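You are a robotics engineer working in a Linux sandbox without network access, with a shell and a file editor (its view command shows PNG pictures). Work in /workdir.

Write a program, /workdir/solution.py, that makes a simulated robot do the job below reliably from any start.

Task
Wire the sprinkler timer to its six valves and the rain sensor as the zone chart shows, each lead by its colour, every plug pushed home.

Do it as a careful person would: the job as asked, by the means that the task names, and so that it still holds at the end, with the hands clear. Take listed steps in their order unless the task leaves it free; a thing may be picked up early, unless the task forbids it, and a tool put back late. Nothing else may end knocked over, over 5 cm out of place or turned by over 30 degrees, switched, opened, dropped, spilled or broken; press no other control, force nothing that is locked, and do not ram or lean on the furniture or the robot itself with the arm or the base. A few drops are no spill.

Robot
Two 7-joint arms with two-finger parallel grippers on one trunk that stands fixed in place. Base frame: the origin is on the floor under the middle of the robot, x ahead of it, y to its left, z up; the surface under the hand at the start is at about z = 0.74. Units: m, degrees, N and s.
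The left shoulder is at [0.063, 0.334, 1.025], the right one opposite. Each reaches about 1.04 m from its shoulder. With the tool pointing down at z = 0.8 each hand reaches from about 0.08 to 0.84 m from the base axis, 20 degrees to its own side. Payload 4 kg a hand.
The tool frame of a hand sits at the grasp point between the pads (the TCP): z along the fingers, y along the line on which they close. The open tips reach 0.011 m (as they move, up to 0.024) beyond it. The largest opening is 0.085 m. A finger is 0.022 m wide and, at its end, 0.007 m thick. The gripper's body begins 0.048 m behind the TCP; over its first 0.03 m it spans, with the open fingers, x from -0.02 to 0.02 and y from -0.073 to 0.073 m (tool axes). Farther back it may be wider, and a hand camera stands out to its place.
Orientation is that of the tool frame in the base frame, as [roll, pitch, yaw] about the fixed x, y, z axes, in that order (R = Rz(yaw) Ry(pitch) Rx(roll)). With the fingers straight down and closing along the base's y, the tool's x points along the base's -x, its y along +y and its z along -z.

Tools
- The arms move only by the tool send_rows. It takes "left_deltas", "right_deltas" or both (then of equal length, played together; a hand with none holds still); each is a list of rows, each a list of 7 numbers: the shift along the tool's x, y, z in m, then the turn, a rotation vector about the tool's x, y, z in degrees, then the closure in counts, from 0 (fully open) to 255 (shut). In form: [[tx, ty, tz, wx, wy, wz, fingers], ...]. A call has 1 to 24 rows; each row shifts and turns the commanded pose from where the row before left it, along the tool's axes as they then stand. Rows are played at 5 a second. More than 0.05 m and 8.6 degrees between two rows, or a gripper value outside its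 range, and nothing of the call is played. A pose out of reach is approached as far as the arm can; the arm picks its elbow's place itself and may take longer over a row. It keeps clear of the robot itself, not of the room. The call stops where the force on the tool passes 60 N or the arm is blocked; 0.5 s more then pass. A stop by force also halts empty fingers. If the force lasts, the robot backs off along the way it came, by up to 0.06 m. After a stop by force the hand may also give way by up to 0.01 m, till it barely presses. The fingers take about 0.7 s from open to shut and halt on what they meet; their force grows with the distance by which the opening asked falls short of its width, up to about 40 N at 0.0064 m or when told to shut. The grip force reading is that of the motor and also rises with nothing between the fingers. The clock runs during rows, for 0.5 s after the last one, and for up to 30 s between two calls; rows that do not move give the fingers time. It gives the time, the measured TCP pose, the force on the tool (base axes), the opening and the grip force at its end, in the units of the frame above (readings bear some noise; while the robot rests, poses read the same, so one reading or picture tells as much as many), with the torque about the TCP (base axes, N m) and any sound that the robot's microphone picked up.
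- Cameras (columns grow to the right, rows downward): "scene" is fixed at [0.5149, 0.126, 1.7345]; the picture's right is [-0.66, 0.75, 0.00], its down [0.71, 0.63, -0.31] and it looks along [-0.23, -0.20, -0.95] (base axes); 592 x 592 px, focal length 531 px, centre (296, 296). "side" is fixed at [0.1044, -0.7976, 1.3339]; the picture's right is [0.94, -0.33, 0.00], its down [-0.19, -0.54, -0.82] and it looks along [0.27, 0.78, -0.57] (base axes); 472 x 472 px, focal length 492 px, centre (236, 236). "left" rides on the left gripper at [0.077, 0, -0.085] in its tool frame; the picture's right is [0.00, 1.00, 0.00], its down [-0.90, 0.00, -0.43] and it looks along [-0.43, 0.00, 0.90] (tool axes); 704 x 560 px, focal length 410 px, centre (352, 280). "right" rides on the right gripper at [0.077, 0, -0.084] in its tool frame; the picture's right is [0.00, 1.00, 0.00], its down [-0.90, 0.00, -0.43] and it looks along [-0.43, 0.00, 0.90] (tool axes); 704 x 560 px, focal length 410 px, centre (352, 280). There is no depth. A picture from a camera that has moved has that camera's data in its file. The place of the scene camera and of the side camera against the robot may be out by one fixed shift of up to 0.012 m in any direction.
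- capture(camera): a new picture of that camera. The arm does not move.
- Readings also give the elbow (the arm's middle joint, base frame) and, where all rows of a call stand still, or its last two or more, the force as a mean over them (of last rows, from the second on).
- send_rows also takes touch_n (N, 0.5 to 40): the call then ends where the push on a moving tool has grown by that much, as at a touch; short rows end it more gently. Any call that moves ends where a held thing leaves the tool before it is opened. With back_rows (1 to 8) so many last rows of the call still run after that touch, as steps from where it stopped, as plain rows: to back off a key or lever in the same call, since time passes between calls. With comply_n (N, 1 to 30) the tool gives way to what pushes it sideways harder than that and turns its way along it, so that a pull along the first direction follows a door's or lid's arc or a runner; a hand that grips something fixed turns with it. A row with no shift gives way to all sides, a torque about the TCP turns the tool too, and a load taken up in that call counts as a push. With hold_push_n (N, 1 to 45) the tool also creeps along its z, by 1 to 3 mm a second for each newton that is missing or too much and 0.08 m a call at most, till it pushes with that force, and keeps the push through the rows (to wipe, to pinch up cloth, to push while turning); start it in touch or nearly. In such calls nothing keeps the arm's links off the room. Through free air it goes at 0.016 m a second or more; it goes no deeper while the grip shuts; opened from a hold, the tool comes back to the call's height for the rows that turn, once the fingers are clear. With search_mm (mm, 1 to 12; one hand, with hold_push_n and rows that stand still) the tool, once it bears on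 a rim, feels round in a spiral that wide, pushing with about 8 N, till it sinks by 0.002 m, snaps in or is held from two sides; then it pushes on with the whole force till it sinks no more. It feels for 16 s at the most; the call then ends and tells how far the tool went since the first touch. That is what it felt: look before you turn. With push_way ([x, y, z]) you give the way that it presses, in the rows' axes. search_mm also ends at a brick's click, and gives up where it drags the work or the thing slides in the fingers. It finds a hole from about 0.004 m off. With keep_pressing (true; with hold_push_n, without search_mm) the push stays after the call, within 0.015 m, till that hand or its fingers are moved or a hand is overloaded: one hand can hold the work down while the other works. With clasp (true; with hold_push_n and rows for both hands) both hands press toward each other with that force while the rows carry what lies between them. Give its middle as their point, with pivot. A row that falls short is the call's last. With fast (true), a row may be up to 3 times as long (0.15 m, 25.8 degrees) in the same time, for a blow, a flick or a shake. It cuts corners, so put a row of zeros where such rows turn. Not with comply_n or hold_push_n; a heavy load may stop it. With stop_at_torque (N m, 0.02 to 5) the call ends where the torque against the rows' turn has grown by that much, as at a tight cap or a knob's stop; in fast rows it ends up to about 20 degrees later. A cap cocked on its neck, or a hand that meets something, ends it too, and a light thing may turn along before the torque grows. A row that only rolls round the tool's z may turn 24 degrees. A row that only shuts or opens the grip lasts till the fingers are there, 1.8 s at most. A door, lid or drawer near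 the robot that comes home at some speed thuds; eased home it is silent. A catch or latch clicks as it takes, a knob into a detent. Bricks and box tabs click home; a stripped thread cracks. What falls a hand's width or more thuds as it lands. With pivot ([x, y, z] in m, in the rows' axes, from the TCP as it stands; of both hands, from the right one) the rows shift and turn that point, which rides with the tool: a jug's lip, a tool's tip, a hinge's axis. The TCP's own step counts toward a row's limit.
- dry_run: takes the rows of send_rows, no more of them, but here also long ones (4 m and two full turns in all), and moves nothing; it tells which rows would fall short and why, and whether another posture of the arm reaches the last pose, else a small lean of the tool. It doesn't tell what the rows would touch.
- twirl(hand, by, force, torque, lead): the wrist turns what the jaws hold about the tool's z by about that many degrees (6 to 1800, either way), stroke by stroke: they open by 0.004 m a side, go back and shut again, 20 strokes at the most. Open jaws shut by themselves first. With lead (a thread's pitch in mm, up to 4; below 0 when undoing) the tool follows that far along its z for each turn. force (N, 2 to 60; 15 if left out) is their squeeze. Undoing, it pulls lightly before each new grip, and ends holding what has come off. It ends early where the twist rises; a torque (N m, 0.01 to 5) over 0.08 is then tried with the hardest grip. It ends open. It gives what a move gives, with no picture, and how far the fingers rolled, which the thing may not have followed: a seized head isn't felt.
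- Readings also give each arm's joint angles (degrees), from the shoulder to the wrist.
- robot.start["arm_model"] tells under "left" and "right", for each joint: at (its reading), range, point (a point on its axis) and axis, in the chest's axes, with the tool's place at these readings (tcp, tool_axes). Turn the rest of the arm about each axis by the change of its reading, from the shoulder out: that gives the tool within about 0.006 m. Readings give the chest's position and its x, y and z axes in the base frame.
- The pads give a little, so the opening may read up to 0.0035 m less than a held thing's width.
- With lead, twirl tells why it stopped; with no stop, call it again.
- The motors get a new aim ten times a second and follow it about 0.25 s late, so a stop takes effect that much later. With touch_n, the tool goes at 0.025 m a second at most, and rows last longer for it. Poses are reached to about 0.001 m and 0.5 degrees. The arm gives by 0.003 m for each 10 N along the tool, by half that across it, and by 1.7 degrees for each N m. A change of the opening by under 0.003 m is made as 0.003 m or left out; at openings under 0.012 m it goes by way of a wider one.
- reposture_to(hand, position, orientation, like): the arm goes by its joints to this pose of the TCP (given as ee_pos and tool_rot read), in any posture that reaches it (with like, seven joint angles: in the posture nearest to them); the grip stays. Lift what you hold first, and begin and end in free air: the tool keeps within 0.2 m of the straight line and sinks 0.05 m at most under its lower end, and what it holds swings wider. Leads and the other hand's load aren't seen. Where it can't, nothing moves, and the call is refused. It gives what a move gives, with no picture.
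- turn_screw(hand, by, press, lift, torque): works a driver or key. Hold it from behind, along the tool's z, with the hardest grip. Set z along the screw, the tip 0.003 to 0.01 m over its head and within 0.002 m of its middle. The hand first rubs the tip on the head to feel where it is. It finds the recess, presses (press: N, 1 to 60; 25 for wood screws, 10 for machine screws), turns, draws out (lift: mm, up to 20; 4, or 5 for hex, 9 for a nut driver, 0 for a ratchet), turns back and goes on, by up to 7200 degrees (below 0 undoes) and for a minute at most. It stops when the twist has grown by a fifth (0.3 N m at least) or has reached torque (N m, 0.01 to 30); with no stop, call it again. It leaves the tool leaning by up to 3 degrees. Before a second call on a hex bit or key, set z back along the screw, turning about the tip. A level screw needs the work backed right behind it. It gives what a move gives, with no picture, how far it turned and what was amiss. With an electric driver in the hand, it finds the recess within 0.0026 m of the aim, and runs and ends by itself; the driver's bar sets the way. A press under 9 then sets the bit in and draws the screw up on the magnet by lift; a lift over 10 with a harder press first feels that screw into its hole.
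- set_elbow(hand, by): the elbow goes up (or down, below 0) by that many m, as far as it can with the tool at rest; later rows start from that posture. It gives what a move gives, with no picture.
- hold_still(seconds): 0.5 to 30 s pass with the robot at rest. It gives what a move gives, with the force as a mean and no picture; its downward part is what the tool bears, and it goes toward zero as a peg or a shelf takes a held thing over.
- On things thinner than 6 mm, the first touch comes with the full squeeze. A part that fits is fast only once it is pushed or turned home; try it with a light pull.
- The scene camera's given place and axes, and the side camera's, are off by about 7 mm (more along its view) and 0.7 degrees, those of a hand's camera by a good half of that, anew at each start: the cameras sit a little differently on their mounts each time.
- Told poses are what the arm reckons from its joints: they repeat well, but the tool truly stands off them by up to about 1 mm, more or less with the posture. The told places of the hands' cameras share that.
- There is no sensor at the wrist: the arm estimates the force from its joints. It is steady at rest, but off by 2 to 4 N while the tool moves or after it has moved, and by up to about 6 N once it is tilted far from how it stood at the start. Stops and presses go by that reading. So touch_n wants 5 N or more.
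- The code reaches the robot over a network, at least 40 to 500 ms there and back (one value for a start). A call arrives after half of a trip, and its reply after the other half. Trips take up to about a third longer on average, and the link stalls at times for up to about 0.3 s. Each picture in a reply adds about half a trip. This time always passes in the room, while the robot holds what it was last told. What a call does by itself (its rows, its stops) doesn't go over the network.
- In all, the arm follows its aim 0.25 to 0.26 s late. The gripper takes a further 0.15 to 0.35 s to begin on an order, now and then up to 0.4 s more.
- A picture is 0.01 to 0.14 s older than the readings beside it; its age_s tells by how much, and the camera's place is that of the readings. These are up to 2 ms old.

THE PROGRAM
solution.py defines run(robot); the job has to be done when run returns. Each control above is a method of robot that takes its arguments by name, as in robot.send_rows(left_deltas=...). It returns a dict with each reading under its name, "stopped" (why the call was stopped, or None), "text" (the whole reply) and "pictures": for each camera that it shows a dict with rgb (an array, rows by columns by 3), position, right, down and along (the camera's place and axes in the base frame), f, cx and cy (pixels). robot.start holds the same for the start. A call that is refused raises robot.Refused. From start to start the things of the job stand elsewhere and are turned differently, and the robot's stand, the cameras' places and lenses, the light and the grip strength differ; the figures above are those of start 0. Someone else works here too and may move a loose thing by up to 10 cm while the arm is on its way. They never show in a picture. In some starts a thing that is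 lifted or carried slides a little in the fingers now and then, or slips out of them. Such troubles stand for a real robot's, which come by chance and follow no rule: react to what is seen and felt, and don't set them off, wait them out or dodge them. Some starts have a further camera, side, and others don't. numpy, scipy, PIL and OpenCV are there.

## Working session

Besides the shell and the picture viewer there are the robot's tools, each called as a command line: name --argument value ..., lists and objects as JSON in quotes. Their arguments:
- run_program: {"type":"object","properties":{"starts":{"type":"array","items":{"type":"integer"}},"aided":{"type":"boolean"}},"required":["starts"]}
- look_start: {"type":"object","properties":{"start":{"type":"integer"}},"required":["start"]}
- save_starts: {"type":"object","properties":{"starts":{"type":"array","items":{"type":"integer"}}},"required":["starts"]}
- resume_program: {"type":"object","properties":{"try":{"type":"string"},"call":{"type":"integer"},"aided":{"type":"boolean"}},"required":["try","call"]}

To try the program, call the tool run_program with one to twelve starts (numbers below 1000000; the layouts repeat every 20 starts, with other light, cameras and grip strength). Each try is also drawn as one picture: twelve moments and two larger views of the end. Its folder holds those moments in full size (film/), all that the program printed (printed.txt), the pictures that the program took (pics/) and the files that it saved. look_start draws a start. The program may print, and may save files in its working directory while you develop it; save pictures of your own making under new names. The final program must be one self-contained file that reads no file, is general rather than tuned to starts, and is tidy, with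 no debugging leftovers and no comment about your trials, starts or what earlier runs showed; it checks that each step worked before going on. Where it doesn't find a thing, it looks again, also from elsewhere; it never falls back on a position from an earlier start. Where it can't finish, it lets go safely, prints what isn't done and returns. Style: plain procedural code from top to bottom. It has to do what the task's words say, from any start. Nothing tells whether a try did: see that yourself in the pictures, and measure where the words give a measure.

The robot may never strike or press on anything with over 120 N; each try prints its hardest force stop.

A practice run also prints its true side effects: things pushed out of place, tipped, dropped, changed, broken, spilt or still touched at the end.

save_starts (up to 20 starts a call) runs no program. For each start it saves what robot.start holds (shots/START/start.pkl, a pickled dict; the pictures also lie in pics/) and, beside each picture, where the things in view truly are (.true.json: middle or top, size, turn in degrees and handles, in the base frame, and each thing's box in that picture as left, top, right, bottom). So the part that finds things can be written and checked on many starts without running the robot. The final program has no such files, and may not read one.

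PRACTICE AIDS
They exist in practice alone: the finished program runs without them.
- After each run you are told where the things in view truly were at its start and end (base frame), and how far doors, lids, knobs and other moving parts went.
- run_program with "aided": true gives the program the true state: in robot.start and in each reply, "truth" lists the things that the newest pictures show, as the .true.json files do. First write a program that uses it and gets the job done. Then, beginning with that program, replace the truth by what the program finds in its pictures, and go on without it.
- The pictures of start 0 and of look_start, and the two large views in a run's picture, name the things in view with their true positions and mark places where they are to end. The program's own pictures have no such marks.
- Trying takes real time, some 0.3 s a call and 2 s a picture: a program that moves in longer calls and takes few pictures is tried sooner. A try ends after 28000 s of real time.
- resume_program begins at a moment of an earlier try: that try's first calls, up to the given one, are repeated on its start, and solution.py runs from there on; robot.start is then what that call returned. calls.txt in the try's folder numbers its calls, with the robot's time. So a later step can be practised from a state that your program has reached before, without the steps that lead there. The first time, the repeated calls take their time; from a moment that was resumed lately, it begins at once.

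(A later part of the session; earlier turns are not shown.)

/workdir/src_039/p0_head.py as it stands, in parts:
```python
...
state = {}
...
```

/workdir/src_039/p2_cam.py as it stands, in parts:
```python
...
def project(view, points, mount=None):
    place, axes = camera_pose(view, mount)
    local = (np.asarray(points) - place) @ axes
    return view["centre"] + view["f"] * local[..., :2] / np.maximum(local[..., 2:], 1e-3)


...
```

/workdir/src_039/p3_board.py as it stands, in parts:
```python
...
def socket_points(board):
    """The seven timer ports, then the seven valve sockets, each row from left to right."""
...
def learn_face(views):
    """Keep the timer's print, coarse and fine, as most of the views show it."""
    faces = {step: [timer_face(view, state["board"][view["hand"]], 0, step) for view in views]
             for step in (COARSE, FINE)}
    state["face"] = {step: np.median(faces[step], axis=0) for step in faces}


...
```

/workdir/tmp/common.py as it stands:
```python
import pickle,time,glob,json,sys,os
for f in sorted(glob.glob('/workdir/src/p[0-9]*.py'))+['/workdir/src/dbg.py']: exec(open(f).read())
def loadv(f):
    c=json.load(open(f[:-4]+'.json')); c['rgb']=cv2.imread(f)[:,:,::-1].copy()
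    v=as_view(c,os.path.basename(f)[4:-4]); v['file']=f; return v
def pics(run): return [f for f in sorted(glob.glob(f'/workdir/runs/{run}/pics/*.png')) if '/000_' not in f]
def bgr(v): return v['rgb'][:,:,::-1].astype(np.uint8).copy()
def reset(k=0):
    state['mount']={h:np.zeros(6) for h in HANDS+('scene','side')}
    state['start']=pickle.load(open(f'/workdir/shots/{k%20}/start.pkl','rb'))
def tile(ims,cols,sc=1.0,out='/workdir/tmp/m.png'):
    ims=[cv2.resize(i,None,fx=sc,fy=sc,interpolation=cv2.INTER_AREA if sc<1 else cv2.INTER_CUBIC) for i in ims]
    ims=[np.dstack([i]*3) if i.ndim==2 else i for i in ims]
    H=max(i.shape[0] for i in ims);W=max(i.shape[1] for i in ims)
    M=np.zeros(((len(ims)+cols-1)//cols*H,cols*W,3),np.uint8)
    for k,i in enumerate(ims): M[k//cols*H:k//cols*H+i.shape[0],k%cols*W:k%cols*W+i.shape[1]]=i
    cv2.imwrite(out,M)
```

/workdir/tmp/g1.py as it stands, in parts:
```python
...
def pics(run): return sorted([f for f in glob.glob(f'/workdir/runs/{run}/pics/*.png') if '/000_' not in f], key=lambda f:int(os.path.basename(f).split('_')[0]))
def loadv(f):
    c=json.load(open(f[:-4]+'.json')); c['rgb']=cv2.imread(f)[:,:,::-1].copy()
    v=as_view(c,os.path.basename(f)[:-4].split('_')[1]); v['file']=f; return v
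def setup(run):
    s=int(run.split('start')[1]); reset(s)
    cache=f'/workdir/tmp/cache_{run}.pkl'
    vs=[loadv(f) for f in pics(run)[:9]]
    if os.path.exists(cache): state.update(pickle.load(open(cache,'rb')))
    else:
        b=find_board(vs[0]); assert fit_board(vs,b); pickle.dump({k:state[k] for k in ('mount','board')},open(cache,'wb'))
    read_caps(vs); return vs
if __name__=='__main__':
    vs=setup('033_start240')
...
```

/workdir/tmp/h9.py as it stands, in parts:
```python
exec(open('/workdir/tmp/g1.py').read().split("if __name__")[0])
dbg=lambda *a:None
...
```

View /workdir/runs/039_start411/film.png

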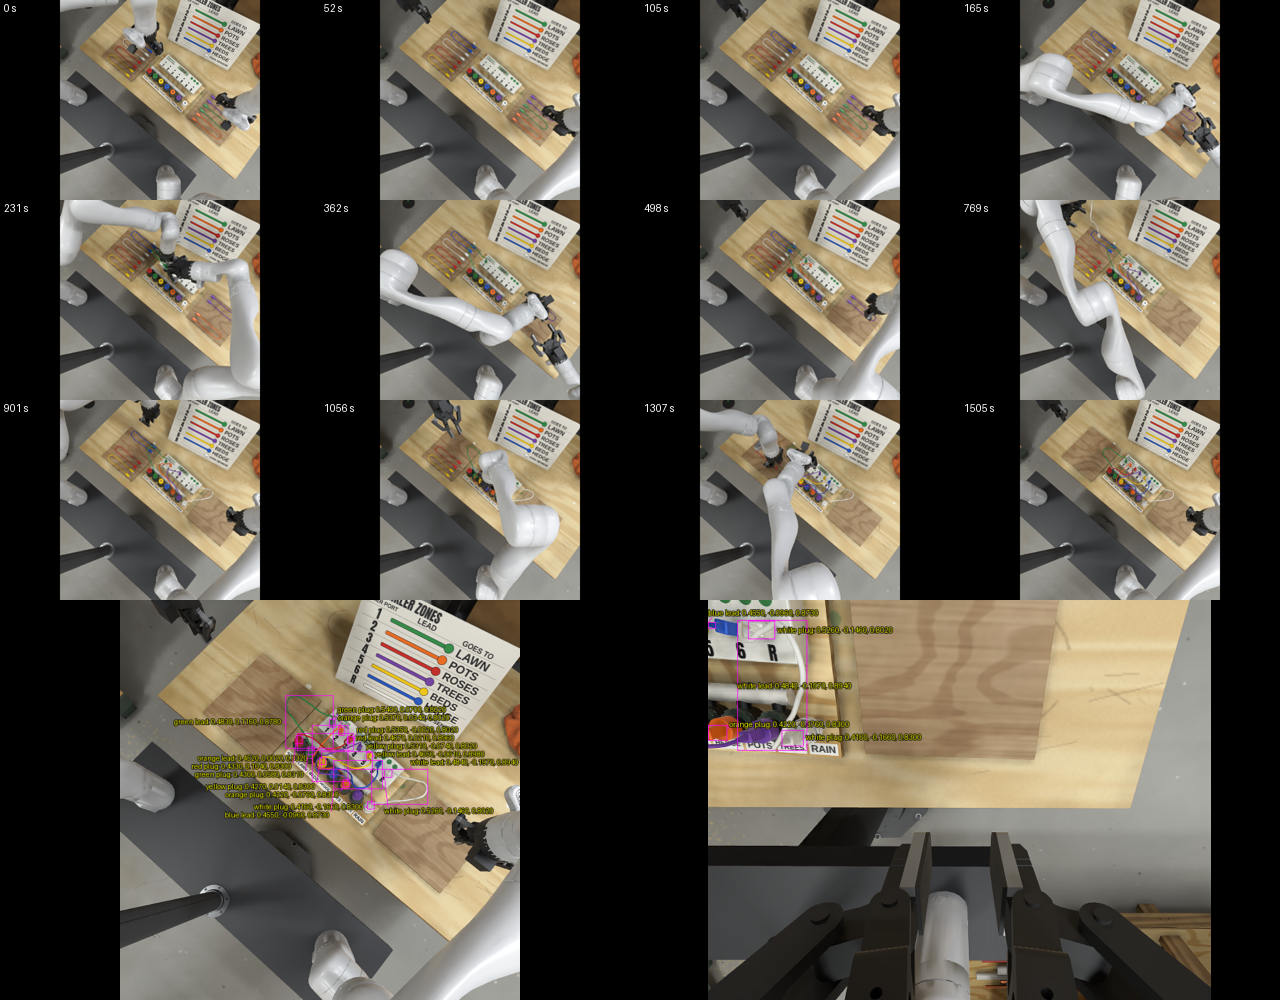

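```bash
cd /workdir; python - <<'E'
import cv2,glob,numpy as np,os
ims=[]
for d in sorted(glob.glob('runs/039_start*')):
    fs=sorted([f for f in glob.glob(d+'/pics/*_right.png')],key=lambda f:int(os.path.basename(f).split('_')[0]))
    im=cv2.resize(cv2.imread(fs[5])[60:440,130:574],None,fx=0.9,fy=0.9,interpolation=cv2.INTER_AREA)
    cv2.putText(im,d[-3:],(5,24),0,0.8,(0,0,255),2); ims.append(im)
cv2.imwrite('tmp/charts_039.png',np.vstack([np.hstack(ims[i:i+4]) for i in range(0,12,4)]))
# calls between successive pictures, to spot repeated steps
for d in sorted(glob.glob('runs/039_start*')):
    c=[l.split() for l in open(d+'/calls.txt')]; caps=[int(x[0]) for x in c if x[3]=='capture']
    print(d[-3:],len(caps),np.diff(caps)[11:].tolist())
E
```

```text
403 63 [3, 3, 3, 15, 5, 6, 40, 34, 3, 3, 15, 5, 6, 42, 32, 3, 3, 14, 5, 6, 43, 33, 3, 3, 14, 5, 7, 39, 32, 3, 3, 14, 5, 6, 39, 31, 3, 3, 14, 5, 6, 39, 47, 3, 3, 14, 5, 6, 40, 34, 3]
404 66 [3, 3, 3, 14, 5, 6, 39, 32, 3, 3, 14, 5, 6, 38, 31, 3, 3, 14, 5, 6, 41, 30, 3, 3, 14, 5, 2, 3, 5, 7, 38, 31, 3, 3, 14, 5, 6, 38, 33, 3, 3, 14, 5, 6, 38, 39, 3, 3, 14, 5, 6, 56, 35, 3]
406 63 [3, 3, 3, 14, 5, 6, 40, 31, 3, 3, 14, 5, 6, 38, 31, 3, 3, 14, 5, 6, 40, 36, 3, 3, 14, 5, 7, 41, 31, 3, 3, 14, 5, 6, 40, 33, 3, 3, 14, 5, 6, 41, 33, 3, 3, 14, 5, 6, 40, 33, 3]
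408 63 [3, 3, 3, 14, 5, 6, 39, 34, 3, 3, 14, 5, 6, 40, 34, 3, 3, 14, 5, 6, 39, 34, 3, 3, 14, 5, 7, 42, 35, 3, 3, 14, 5, 6, 53, 34, 3, 3, 14, 5, 6, 41, 41, 3, 3, 14, 5, 6, 41, 33, 3]
409 63 [3, 3, 3, 15, 5, 6, 39, 33, 3, 3, 15, 5, 6, 63, 36, 3, 3, 15, 5, 6, 41, 33, 3, 3, 14, 5, 7, 45, 33, 3, 3, 14, 5, 6, 46, 32, 3, 3, 14, 5, 6, 38, 34, 3, 3, 14, 5, 6, 39, 33, 3]
410 63 [3, 3, 3, 14, 5, 6, 41, 31, 3, 3, 14, 5, 6, 38, 33, 3, 3, 14, 5, 6, 41, 32, 3, 3, 14, 5, 7, 42, 34, 3, 3, 14, 5, 6, 42, 32, 3, 3, 14, 5, 6, 40, 42, 3, 3, 14, 5, 6, 40, 35, 3]
411 63 [3, 3, 3, 14, 5, 6, 40, 34, 3, 3, 14, 5, 6, 41, 34, 3, 3, 14, 5, 6, 42, 34, 3, 3, 14, 5, 7, 47, 33, 3, 3, 14, 5, 6, 40, 32, 3, 3, 14, 5, 6, 40, 36, 3, 3, 14, 5, 6, 42, 34, 3]
412 63 [3, 3, 3, 14, 5, 6, 53, 32, 3, 3, 14, 5, 6, 39, 32, 3, 3, 14, 5, 6, 41, 35, 3, 3, 14, 5, 7, 38, 34, 3, 3, 14, 5, 6, 40, 32, 3, 3, 14, 5, 6, 41, 53, 3, 3, 14, 5, 6, 42, 36, 3]
414 63 [3, 3, 3, 14, 5, 6, 42, 32, 3, 3, 14, 5, 6, 41, 35, 3, 3, 14, 5, 6, 40, 36, 3, 3, 14, 5, 7, 40, 35, 3, 3, 14, 5, 6, 41, 33, 3, 3, 14, 5, 6, 39, 40, 3, 3, 14, 5, 6, 40, 37, 3]
415 63 [3, 3, 3, 14, 5, 6, 38, 31, 3, 3, 15, 5, 6, 41, 34, 3, 3, 14, 5, 6, 41, 36, 3, 3, 14, 5, 7, 39, 32, 3, 3, 14, 5, 6, 39, 34, 3, 3, 14, 5, 6, 37, 40, 3, 3, 14, 5, 6, 40, 33, 3]
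416 63 [3, 3, 3, 14, 5, 6, 39, 32, 3, 3, 14, 5, 6, 39, 32, 3, 3, 14, 5, 6, 40, 31, 3, 3, 14, 5, 7, 41, 34, 3, 3, 15, 5, 6, 41, 34, 3, 3, 15, 5, 6, 41, 36, 3, 3, 15, 5, 6, 43, 34, 3]
417 63 [3, 3, 3, 14, 5, 6, 38, 31, 3, 3, 14, 5, 6, 39, 32, 3, 3, 14, 5, 6, 41, 31, 3, 3, 14, 5, 7, 40, 33, 3, 3, 14, 5, 6, 39, 33, 3, 3, 14, 5, 6, 39, 38, 3, 3, 14, 5, 6, 40, 33, 3]
```

View /workdir/tmp/close_039.png

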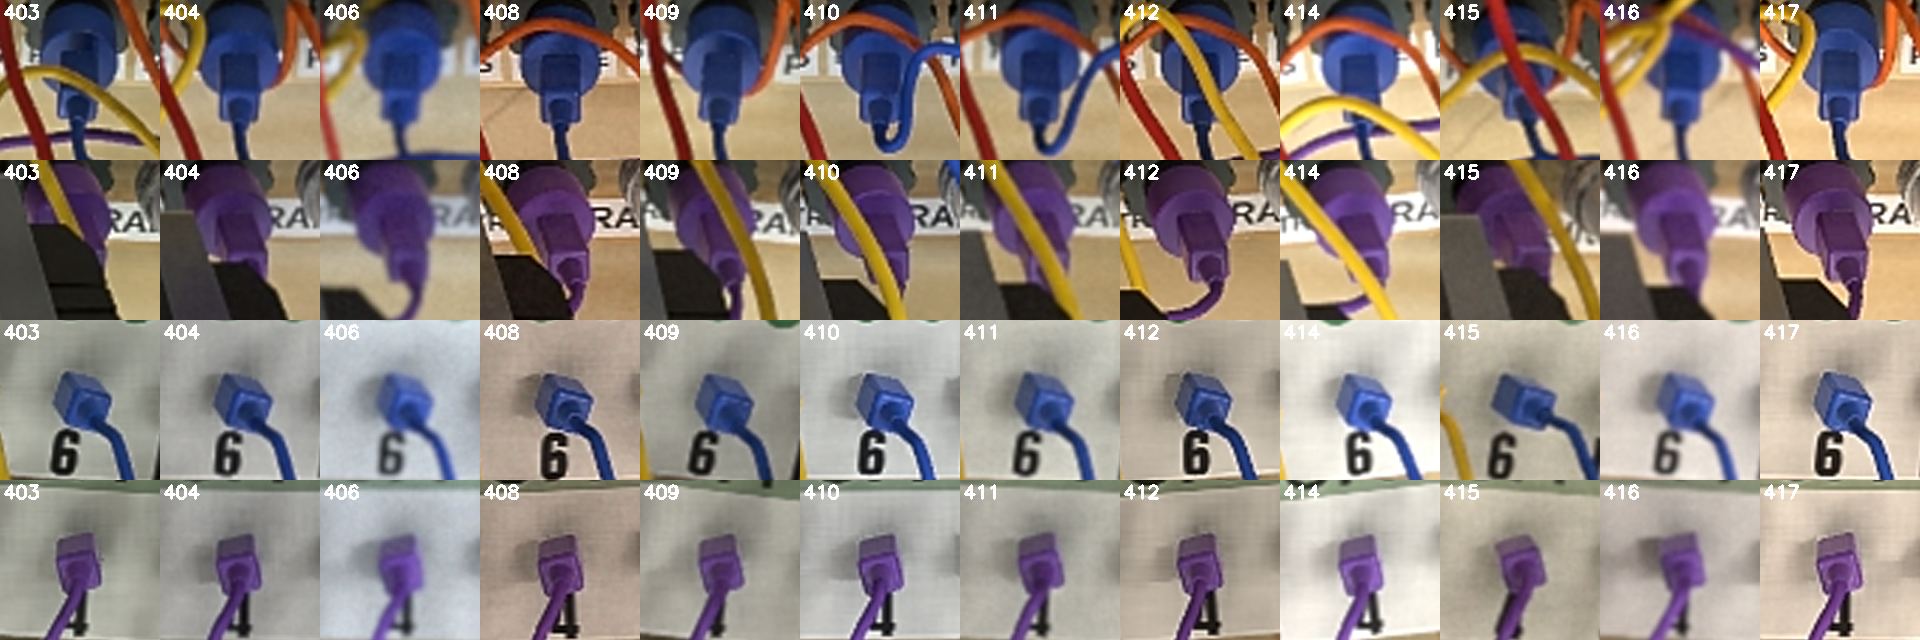

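View /workdir/tmp/charts_039.png

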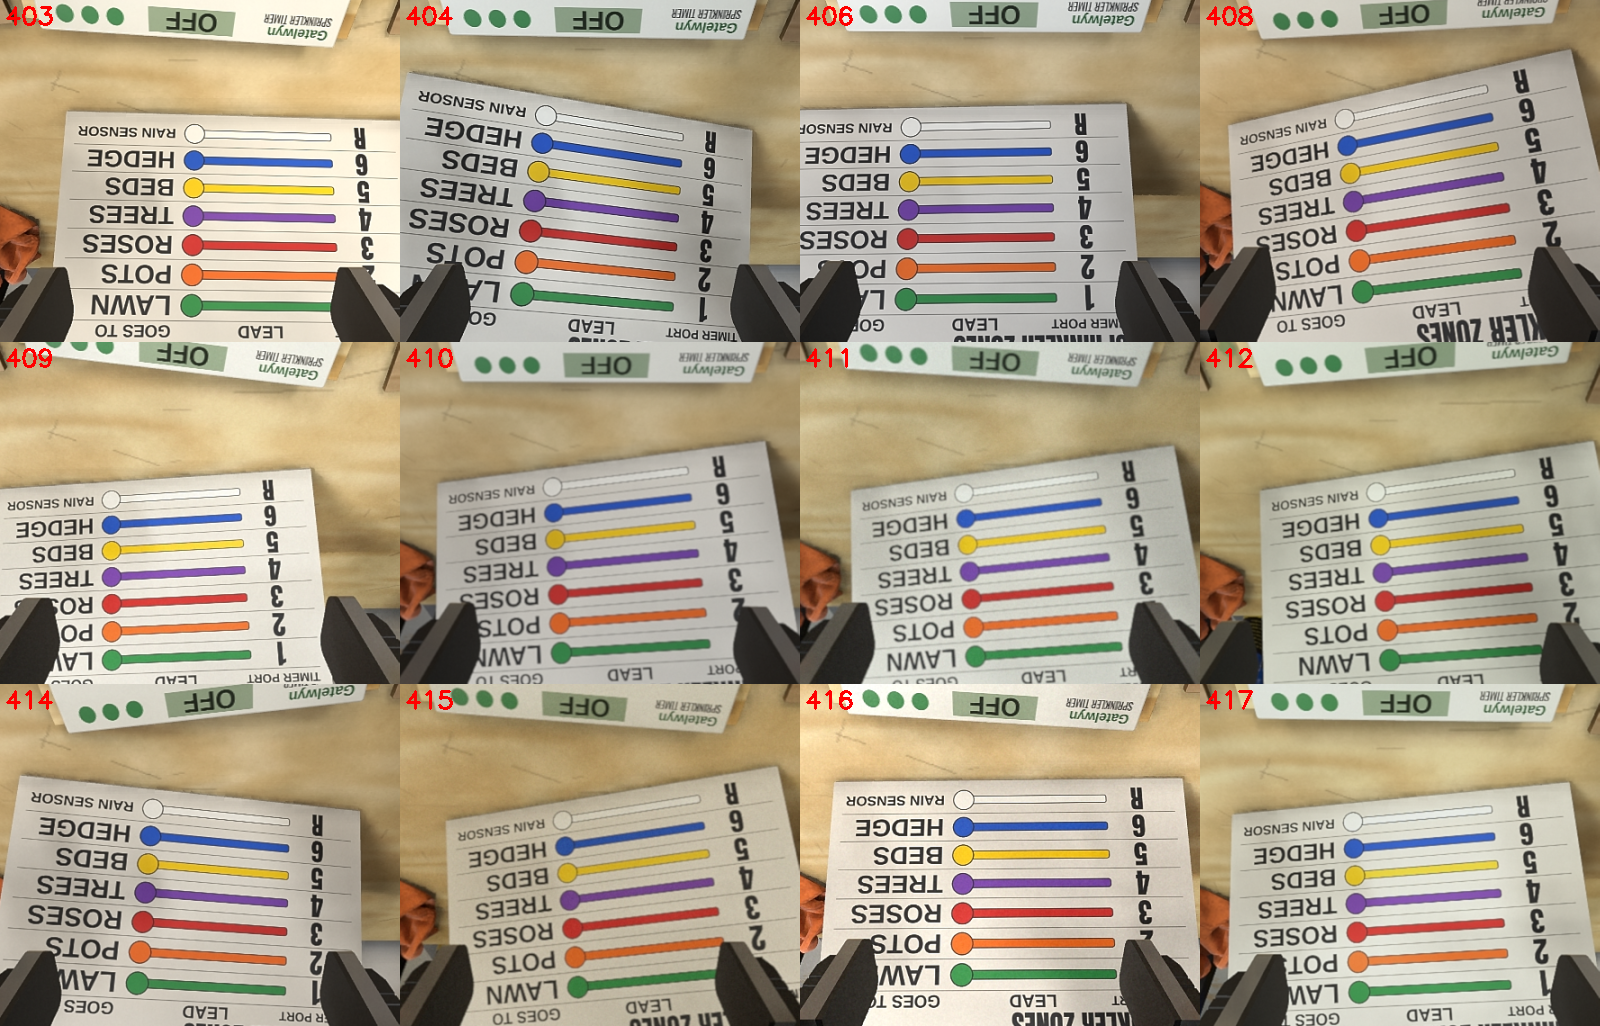

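```bash
cd /workdir; cat > tmp/h10.py <<'E'
exec(open('/workdir/tmp/g1.py').read().split("if __name__")[0])
dbg=lambda *a:None
ims=[]
for run in ('039_start415','039_start403'):
    vs=setup(run); learn_face(vs); fs=pics(run); S=socket_points(state['board']['left'])
    for f in fs[-2:]:
        v=loadv(f); print(run,v['place'].round(3))
        for idx in (5,7+5):
            P=S[idx]+0.012*Z; px=project(v,P); s=410/((P-v['place'])@v['axes'])[2]*0.028
            M=np.array([[170/s,0,170-px[0]*170/s],[0,170/s,170-px[1]*170/s]])
            im=cv2.warpAffine(bgr(v),M,(340,340),flags=cv2.INTER_CUBIC)
            q=[tuple((M@np.append(project(v,S[idx]+h*Z),1)).round().astype(int).tolist()) for h in (0,0.031)]
            cv2.line(im,q[0],q[1],(0,255,255),1); cv2.circle(im,q[1],3,(0,0,255),-1)
            cv2.putText(im,run[9:],(3,18),0,0.6,(255,255,255),2); ims.append(im)
top=np.vstack([np.hstack(ims[:4]),np.hstack(ims[4:])])
fs=pics('039_start404'); 
row=np.hstack([cv2.resize(cv2.imread(f),(272,216),interpolation=cv2.INTER_AREA) for f in fs[36:41]])
print([os.path.basename(f) for f in fs[36:41]])
cv2.imwrite('/workdir/tmp/chk.png',top)
cv2.imwrite('/workdir/tmp/chk2.png',np.vstack([np.hstack([cv2.imread(f) for f in fs[i:i+2]]) for i in (36,39)]))
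E
python tmp/h10.py
```

```text
039_start415 [ 0.535 -0.099  1.172]
039_start415 [ 0.242 -0.138  1.163]
039_start403 [ 0.534 -0.138  1.163]
039_start403 [ 0.211 -0.138  1.162]
['416_left.png', '422_left.png', '424_left.png', '427_left.png', '432_left.png']
```

View /workdir/tmp/chk.png

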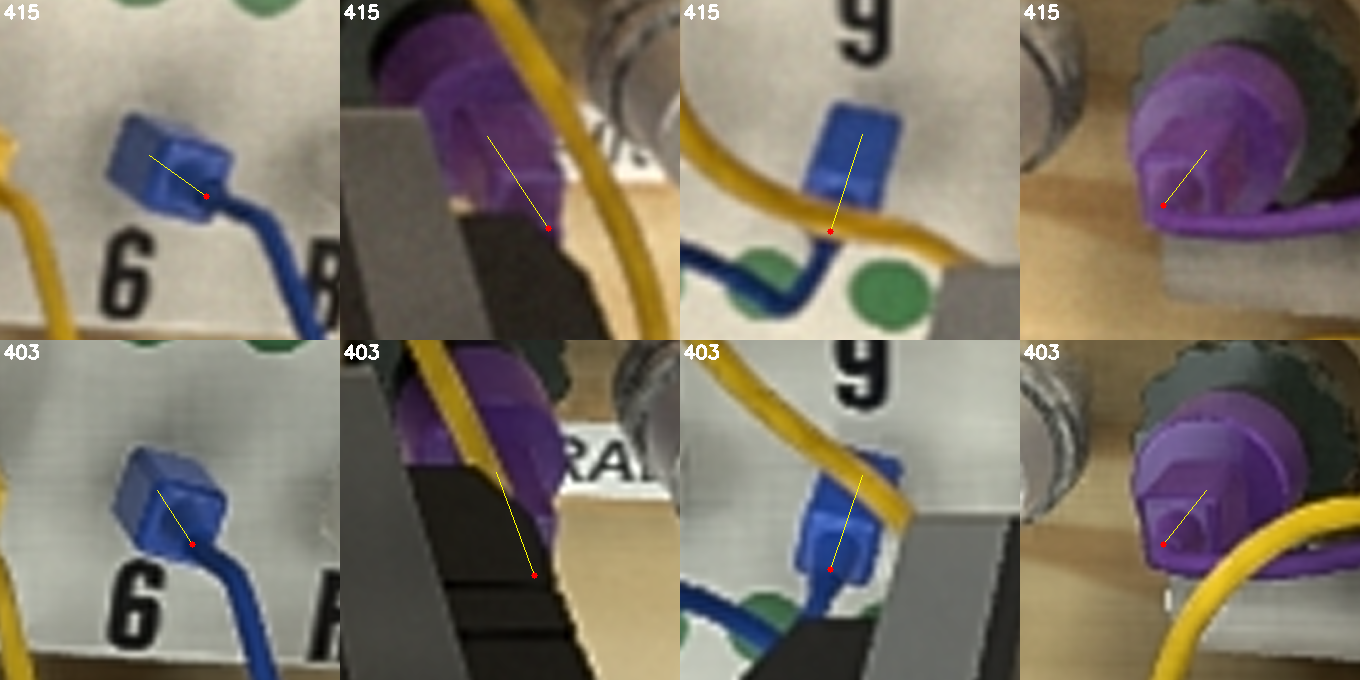

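View /workdir/tmp/chk2.png

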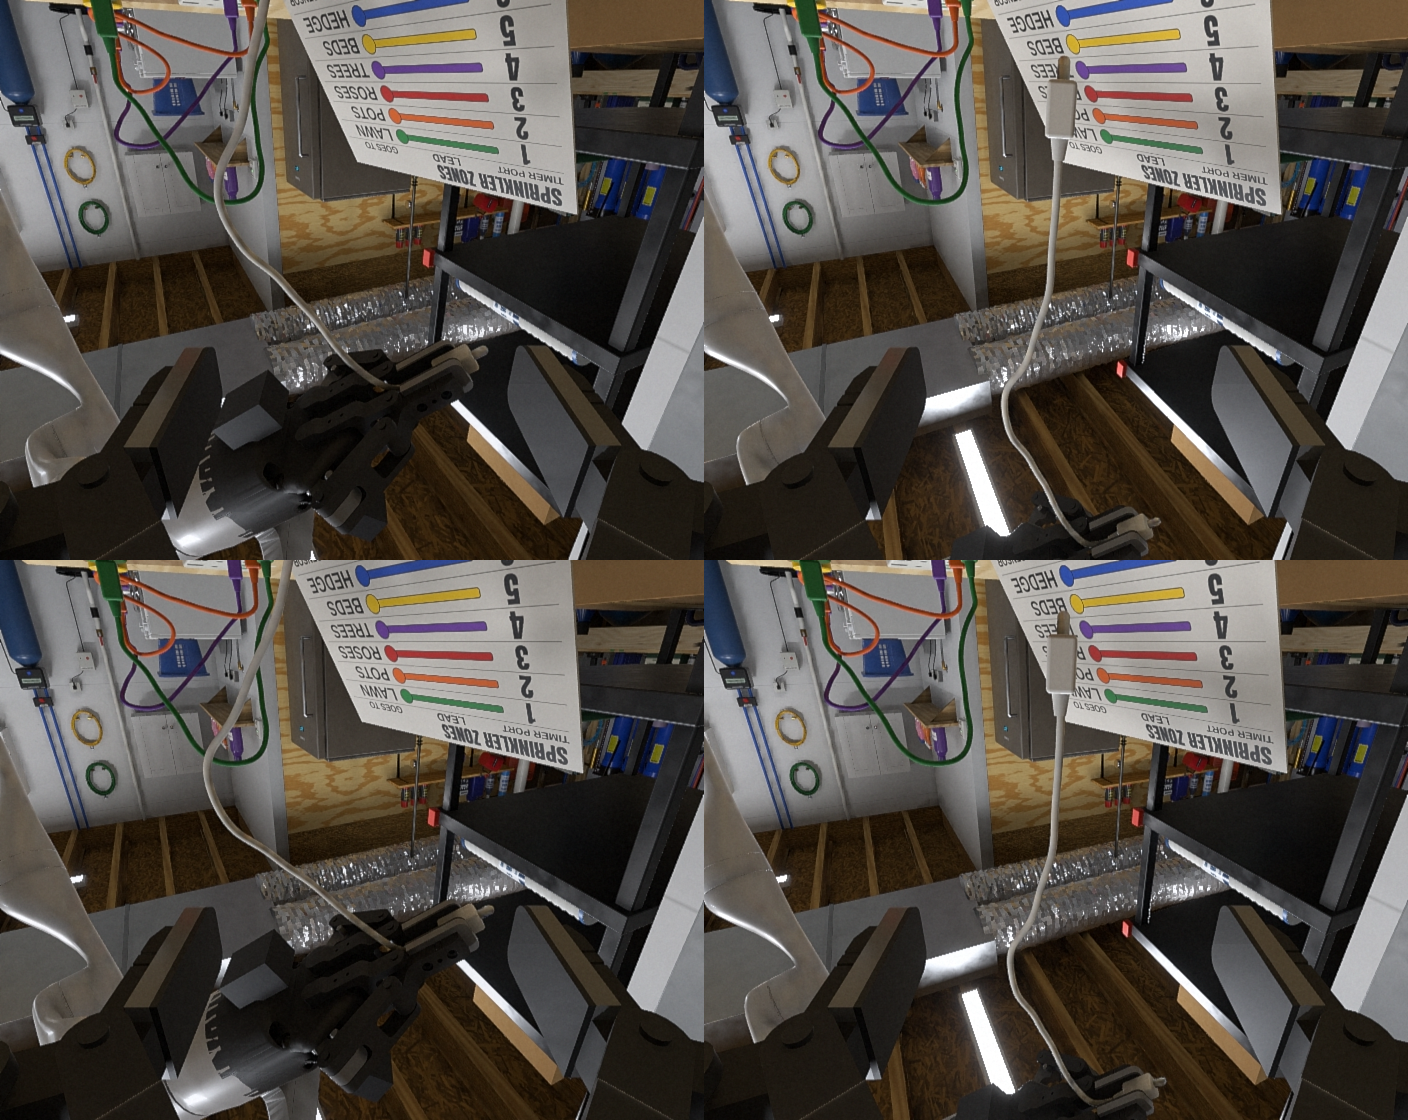

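```bash
cd /workdir; cat src/p5_plug.py; cat src/p4_colour.py; cat tmp/g1.py
```

```text
# ---------------------------------------------------------------- finding plugs

def plug_pattern():
    """Points of a plug's outline as (along the pin, across, weight): inside counts for, outside against."""
    inside = [(a, b) for a in (-10, -6, -2, 2, 6, 10) for b in (-4.5, 0, 4.5)]
    inside += [(a, 0) for a in (-15, -19, -23, -27, -31)]
    outside = [(a, b) for a in (-9, -3, 3, 9) for b in (-11, 11)]
    outside += [(a, b) for a in (-26, -21, -17, 17, 21) for b in (-6.5, 6.5)] + [(28, -2), (28, 2)]
    return np.array([(a / 1000, b / 1000, 1 / len(inside)) for a, b in inside]
                    + [(a / 1000, b / 1000, -1 / len(outside)) for a, b in outside])


def match_at(view, points):
    return map_coordinates(view["match"], np.moveaxis(project(view, points), -1, 0)[::-1], order=1)


def plug_score(view, centres, pin):
    """For each centre, up to 1, how well a plug there with its pin along this direction fits the view."""
    along, across, weight = plug_pattern().T
    sideways = np.cross(pin, centres - view["place"])
    sideways /= np.linalg.norm(sideways, axis=1, keepdims=True)
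    points = centres[:, None] + along[:, None] * pin + across[:, None] * sideways[:, None]
    return match_at(view, points) @ weight


def mark_colour(view, valve, distance):
    """The view with a map of how well each pixel matches a lead's colour, blurred by 1 mm at this distance."""
    return dict(view, match=cv2.GaussianBlur(likeness(view, valve), (0, 0), 0.001 * view["f"] / distance))


def mark_changes(view, before):
    """The view with maps of how much each pixel's brightness, and its tint, differ from an earlier picture."""
    now, then = (np.log(cv2.GaussianBlur(each["rgb"], (0, 0), 1) + 15) for each in (view, before))
    change = now - then - np.median(now - then, axis=(0, 1))
    maps = (np.abs(change).max(axis=2) - 0.04) / 0.1, (np.ptp(change, axis=2) - 0.08) / 0.15
    return [dict(view, match=cv2.GaussianBlur(np.clip(each, 0, 1), (0, 0), 1.5)) for each in maps]


def box_grid(middle, half, step):
    ticks = [np.arange(-round(reach / step), round(reach / step) + 1) * step for reach in half]
    return middle + np.stack(np.meshgrid(*ticks, indexing="ij"), axis=-1).reshape(-1, 3)


def best_plug(views, centres, pins):
    """Score, centre and pin direction of the candidate that fits all the views best."""
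    for view in views:
        centres = centres[match_at(view, centres) > 0.5]
    if not len(centres):
        return 0, None, None
    scores = np.array([np.mean([plug_score(view, centres, pin) for view in views], axis=0) for pin in pins])
    i, j = np.unravel_index(scores.argmax(), scores.shape)
    return scores[i, j], centres[j], pins[i]


def cable_score(view, centre, pin):
    """Up to 1, how well a thin line of the lead's colour runs on from the back of a lying plug."""
    best = 0
    for bend in range(-12, 13):
        ways = np.array([turn(Z, bend * step) @ -pin for step in range(12)])
        line = centre - 0.022 * pin - 0.003 * Z + np.cumsum(0.004 * ways, axis=0)
        beside = 0.006 * np.cross(Z, ways)
        flanks = np.maximum(match_at(view, line + beside), match_at(view, line - beside))
        best = max(best, np.mean(match_at(view, line) - flanks))
    return best


def clear_of_board(view, points):
    """For each point on the table: does the camera see it past the board and the plugs that stand in it?"""
    board = state["board"][view["hand"]]
    clear = np.ones(len(points), bool)
    for height in (LYING_HEIGHT, PORT_HEIGHT + SEATED_HEIGHT, VALVE_HEIGHT + SEATED_HEIGHT):
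        share = (height - LYING_HEIGHT) / (view["place"][2] - board[2] - LYING_HEIGHT)
        local = (points + share * (view["place"] - points) - board[:3]) @ turn(Z, board[3])
        clear &= (np.abs(local[:, 0]) > ROW_GAP / 2 + 0.02) | (np.abs(local[:, 1]) > 3 * VALVE_PITCH + 0.015)
    return clear


def lying_plugs(view, middle, half):
    """The plugs that lie within a level rectangle in this view, best first, as (score, centre, pin direction)."""
    centres = box_grid(middle, (*half, 0), 0.002)
    centres = centres[clear_of_board(view, centres)]
    for step in (X, -X, Y, -Y):
        centres = centres[match_at(view, centres + 0.003 * step) > 0.5]
    if not len(centres):
        return []
    pins = np.array([heading(angle) for angle in range(0, 360, 10)])
    scores = np.array([plug_score(view, centres, pin) for pin in pins])
    found = []
    while scores.max() > 0.55 and len(found) < 12:
        i, j = np.unravel_index(scores.argmax(), scores.shape)
        near = np.linalg.norm(centres - centres[j], axis=1) < 0.014
        options = []
        for pin in (pins[i], -pins[i]):
            score, centre, pin = best_plug([view], box_grid(centres[j], (0.004, 0.004, 0), 0.001),
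                                           [turn(Z, angle) @ pin for angle in range(-12, 13, 3)])
            options.append(((2 * score + cable_score(view, centre, pin)) / 3, centre, pin))
        found.append(max(options, key=lambda option: option[0]))
        scores[:, near] = 0
    return sorted([plug for plug in found if plug[0] > 0.6], key=lambda plug: -plug[0])[:2]


def hanging_plug(view, before, valve, guess, ahead):
    """Where a plug hangs, near the guess and in the upright plane along ahead; None if it is not seen there."""
    centres = guess + box_grid(0, (0.05, 0, 0.03), 0.001) @ frame(Z, ahead).T
    pins = [unit(lean * ahead - Z) for lean in (-0.15, -0.07, 0, 0.07, 0.15)]
    marks = mark_changes(view, before) + [mark_colour(view, valve, 0.2)]
    score, centre, pin, marked = max(((*best_plug([each], centres, pins), each) for each in marks),
                                     key=lambda fit: fit[0])
    dbg("DANGLE", score, centre, None if centre is None else (centre - guess) @ frame(Z, ahead) * 1000)
    if score < 0.75:
        return None
    near = centres[np.linalg.norm(centres - centre, axis=1) < 0.005]
    return np.average(near, axis=0, weights=np.maximum(plug_score(marked, near, pin) - score + 0.1, 0))


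def stray_plug(views, valve, guess):
    """Where the plug of a bent lead hangs, anywhere round the guess, from two views; None if it is not seen."""
    leans = np.arange(-2, 3) * 0.35
    score, centre, _ = best_plug([mark_colour(view, valve, 0.2) for view in views],
                                 box_grid(guess + 0.03 * Z, (0.09, 0.09, 0.045), 0.002),
                                 [unit([x, y, -1]) for x in leans for y in leans])
    dbg("STRAY", score, centre, _)
    return centre if score > 0.7 else None


# ---------------------------------------------------------------- colours and the chart

def chroma(rgb, hand):
    """White-balanced colours as complex numbers: the angle is the hue, the length the saturation."""
    hue, saturation, _ = cv2.split(cv2.cvtColor(np.float32(rgb / state["white"][hand]), cv2.COLOR_RGB2HSV))
    return saturation * np.exp(1j * np.radians(hue))


def read_caps(views):
    """Balance each camera on the timer's white top, then take the colours of the seven valve caps."""
    ring = np.array([heading(angle) for angle in range(0, 360, 15)])
    tops, caps = {hand: [] for hand in HANDS}, []
    for view in views:
        points = socket_points(state["board"][view["hand"]])[:, None]
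        tops[view["hand"]].extend(sample(view, view["rgb"], points[:7] + 0.006 * ring).reshape(-1, 3))
        caps.append(np.median(sample(view, view["rgb"], points[7:] + 0.009 * ring), axis=1))
    state["white"] = {}
    for hand in HANDS:
        top = np.array([rgb for rgb in tops[hand] if rgb.min() > 40])
        top = top[top.max(axis=1) <= max(248, np.percentile(top.max(axis=1), 10))]
        state["white"][hand] = 255 * np.median(top / top.max(axis=1, keepdims=True), axis=0)
    colours = np.concatenate([chroma(cap[None], view["hand"]) for cap, view in zip(caps, views)])
    least_glare = np.take_along_axis(colours, np.argsort(np.abs(colours), axis=0)[len(views) // 2:], axis=0)
    colours = np.median(least_glare.real, axis=0) + 1j * np.median(least_glare.imag, axis=0)
    state["colours"] = np.where(np.abs(colours) < 0.2, 0, colours)


def is_white(valve):
    return state["colours"][valve] == 0


def broad_areas(colours):
    """For each pixel: does its colour prevail far round it, as that of a surface does and that of a lead does not?"""
    small = np.uint8(np.dstack([colours.real, colours.imag, 0 * colours.real])[::4, ::4] * 100 + 100.5)
    around = cv2.resize(cv2.medianBlur(small, 31), colours.shape[::-1]) / 100 - 1
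    return np.abs(around[..., 0] + 1j * around[..., 1] - colours) < 0.15


def likeness(view, valve):
    """For each pixel, from 0 to 1: is its colour nearer to this valve's cap than to other caps and the background?"""
    def distance(samples):
        return np.abs(palette[:, None] - np.ravel(samples)).min(axis=1)

    colours = chroma(cv2.GaussianBlur(view["rgb"], (0, 0), 0.7), view["hand"])
    index = np.int32(np.round(50 + 50 * colours.real) * 101 + np.round(50 + 50 * colours.imag))
    palette = (np.arange(-50, 51)[:, None] + 1j * np.arange(-50, 51)).ravel() / 50
    shades = np.outer(state["colours"], np.linspace(0.65, 1.4, 13))
    own = distance(shades[valve])
    lit = np.clip((view["light"] - 25) / 15, 0, 1)
    counts = np.bincount(index[(lit > 0) & broad_areas(colours)], minlength=len(palette))
    common = palette[(counts > 0.002 * index.size) & (own > (0.2 if is_white(valve) else 0.06))]
    rivals = distance(np.concatenate([np.delete(shades, valve, axis=0).ravel(), common]))
    if is_white(valve):
        lit = np.clip((view["light"] / np.percentile(view["light"], 75) - 0.6) / 0.2, 0, 1)
    return np.float32(np.clip(0.5 + (rivals - own) / 0.1, 0, 1)[index] * lit)


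def find_bars(view, valve):
    """Middle and direction, in pixels, of each bar in this valve's colour behind the board."""
    mask = cv2.morphologyEx(np.uint8(likeness(view, valve) > 0.4), cv2.MORPH_OPEN, np.ones((4, 4)))
    board = state["board"][view["hand"]]
    bars = []
    for outline in cv2.findContours(mask, cv2.RETR_EXTERNAL, cv2.CHAIN_APPROX_NONE)[0]:
        middle, size, angle = cv2.minAreaRect(outline)
        place, ray = sight(view, middle)
        behind = (place + ray * (TABLE_Z - place[2]) / min(ray[2], -0.01) - board[:3]) @ heading(board[3])
        if max(size) > max(40, 3.5 * min(size)) and behind > ROW_GAP:
            bars.append((middle, angle + 90 * (size[1] > size[0])))
    return bars


def read_chart(view):
    """For the ports from left to right, the valve whose colour the chart shows in that row; None if unclear."""
    whites = [valve for valve in range(7) if is_white(valve)]
    options = {valve: find_bars(view, valve) for valve in range(7) if valve not in whites}
    if len(whites) > 1 or not all(options.values()):
        return None
    centre = np.median([np.mean([middle for middle, _ in bars], axis=0) for bars in options.values()], axis=0)
    bars = {valve: min(options[valve], key=lambda bar: np.linalg.norm(bar[0] - centre)) for valve in options}
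    angles = np.array([angle for _, angle in bars.values()])
    slant = np.angle(np.exp(2j * np.radians(angles)).sum()) / 2
    down = np.array([-np.sin(slant), np.cos(slant)])
    down *= -np.sign(down @ (Z @ view["axes"])[:2])
    order = sorted(bars, key=lambda valve: down @ bars[valve][0])
    gaps = np.diff([down @ bars[valve][0] for valve in order])
    gaps = gaps / np.median(gaps)
    wide = np.flatnonzero(gaps > 1.5)
    if np.abs(wrap(2 * (angles - np.degrees(slant)))).max() > 20 or np.abs(gaps - gaps.round().clip(1, 2)).max() > 0.3:
        return None
    if len(wide) > len(whites):
        return None
    white_row = wide[0] + 1 if len(wide) else len(order)
    return order[:white_row] + whites + order[white_row:]

exec(open('/workdir/tmp/common.py').read())
def pics(run): return sorted([f for f in glob.glob(f'/workdir/runs/{run}/pics/*.png') if '/000_' not in f], key=lambda f:int(os.path.basename(f).split('_')[0]))
def loadv(f):
    c=json.load(open(f[:-4]+'.json')); c['rgb']=cv2.imread(f)[:,:,::-1].copy()
    v=as_view(c,os.path.basename(f)[:-4].split('_')[1]); v['file']=f; return v
def setup(run):
    s=int(run.split('start')[1]); reset(s)
    cache=f'/workdir/tmp/cache_{run}.pkl'
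    vs=[loadv(f) for f in pics(run)[:9]]
    if os.path.exists(cache): state.update(pickle.load(open(cache,'rb')))
    else:
        b=find_board(vs[0]); assert fit_board(vs,b); pickle.dump({k:state[k] for k in ('mount','board')},open(cache,'wb'))
    read_caps(vs); return vs
if __name__=='__main__':
    vs=setup('033_start240')
    print(state['white'], [(COL[i],round(abs(c),2),round(np.degrees(np.angle(c)))) for i,c in enumerate(state['colours'])])
    ims=[]
    for n in ('745','748','751','762'):
        v=loadv(f'runs/033_start240/pics/{n}_left.png'); l=likeness(v,2); ims.append(np.uint8(l*255))
        for c in ([0.301,0.138,0.7555],[0.337,0.138,0.7555]):
            px=project(v,np.array(c)).round().astype(int); rgb=v['rgb'][px[1]-3:px[1]+4,px[0]-3:px[0]+4]; ch=chroma(rgb,'left').mean()
            print(n,px,rgb.mean((0,1)).round(),round(abs(ch),2),round(np.degrees(np.angle(ch))),l[px[1],px[0]], lying_plugs(mark_colour(v,2,0.2),np.array(c),(0.016,0.016)))
    tile(ims,2,0.7)
```

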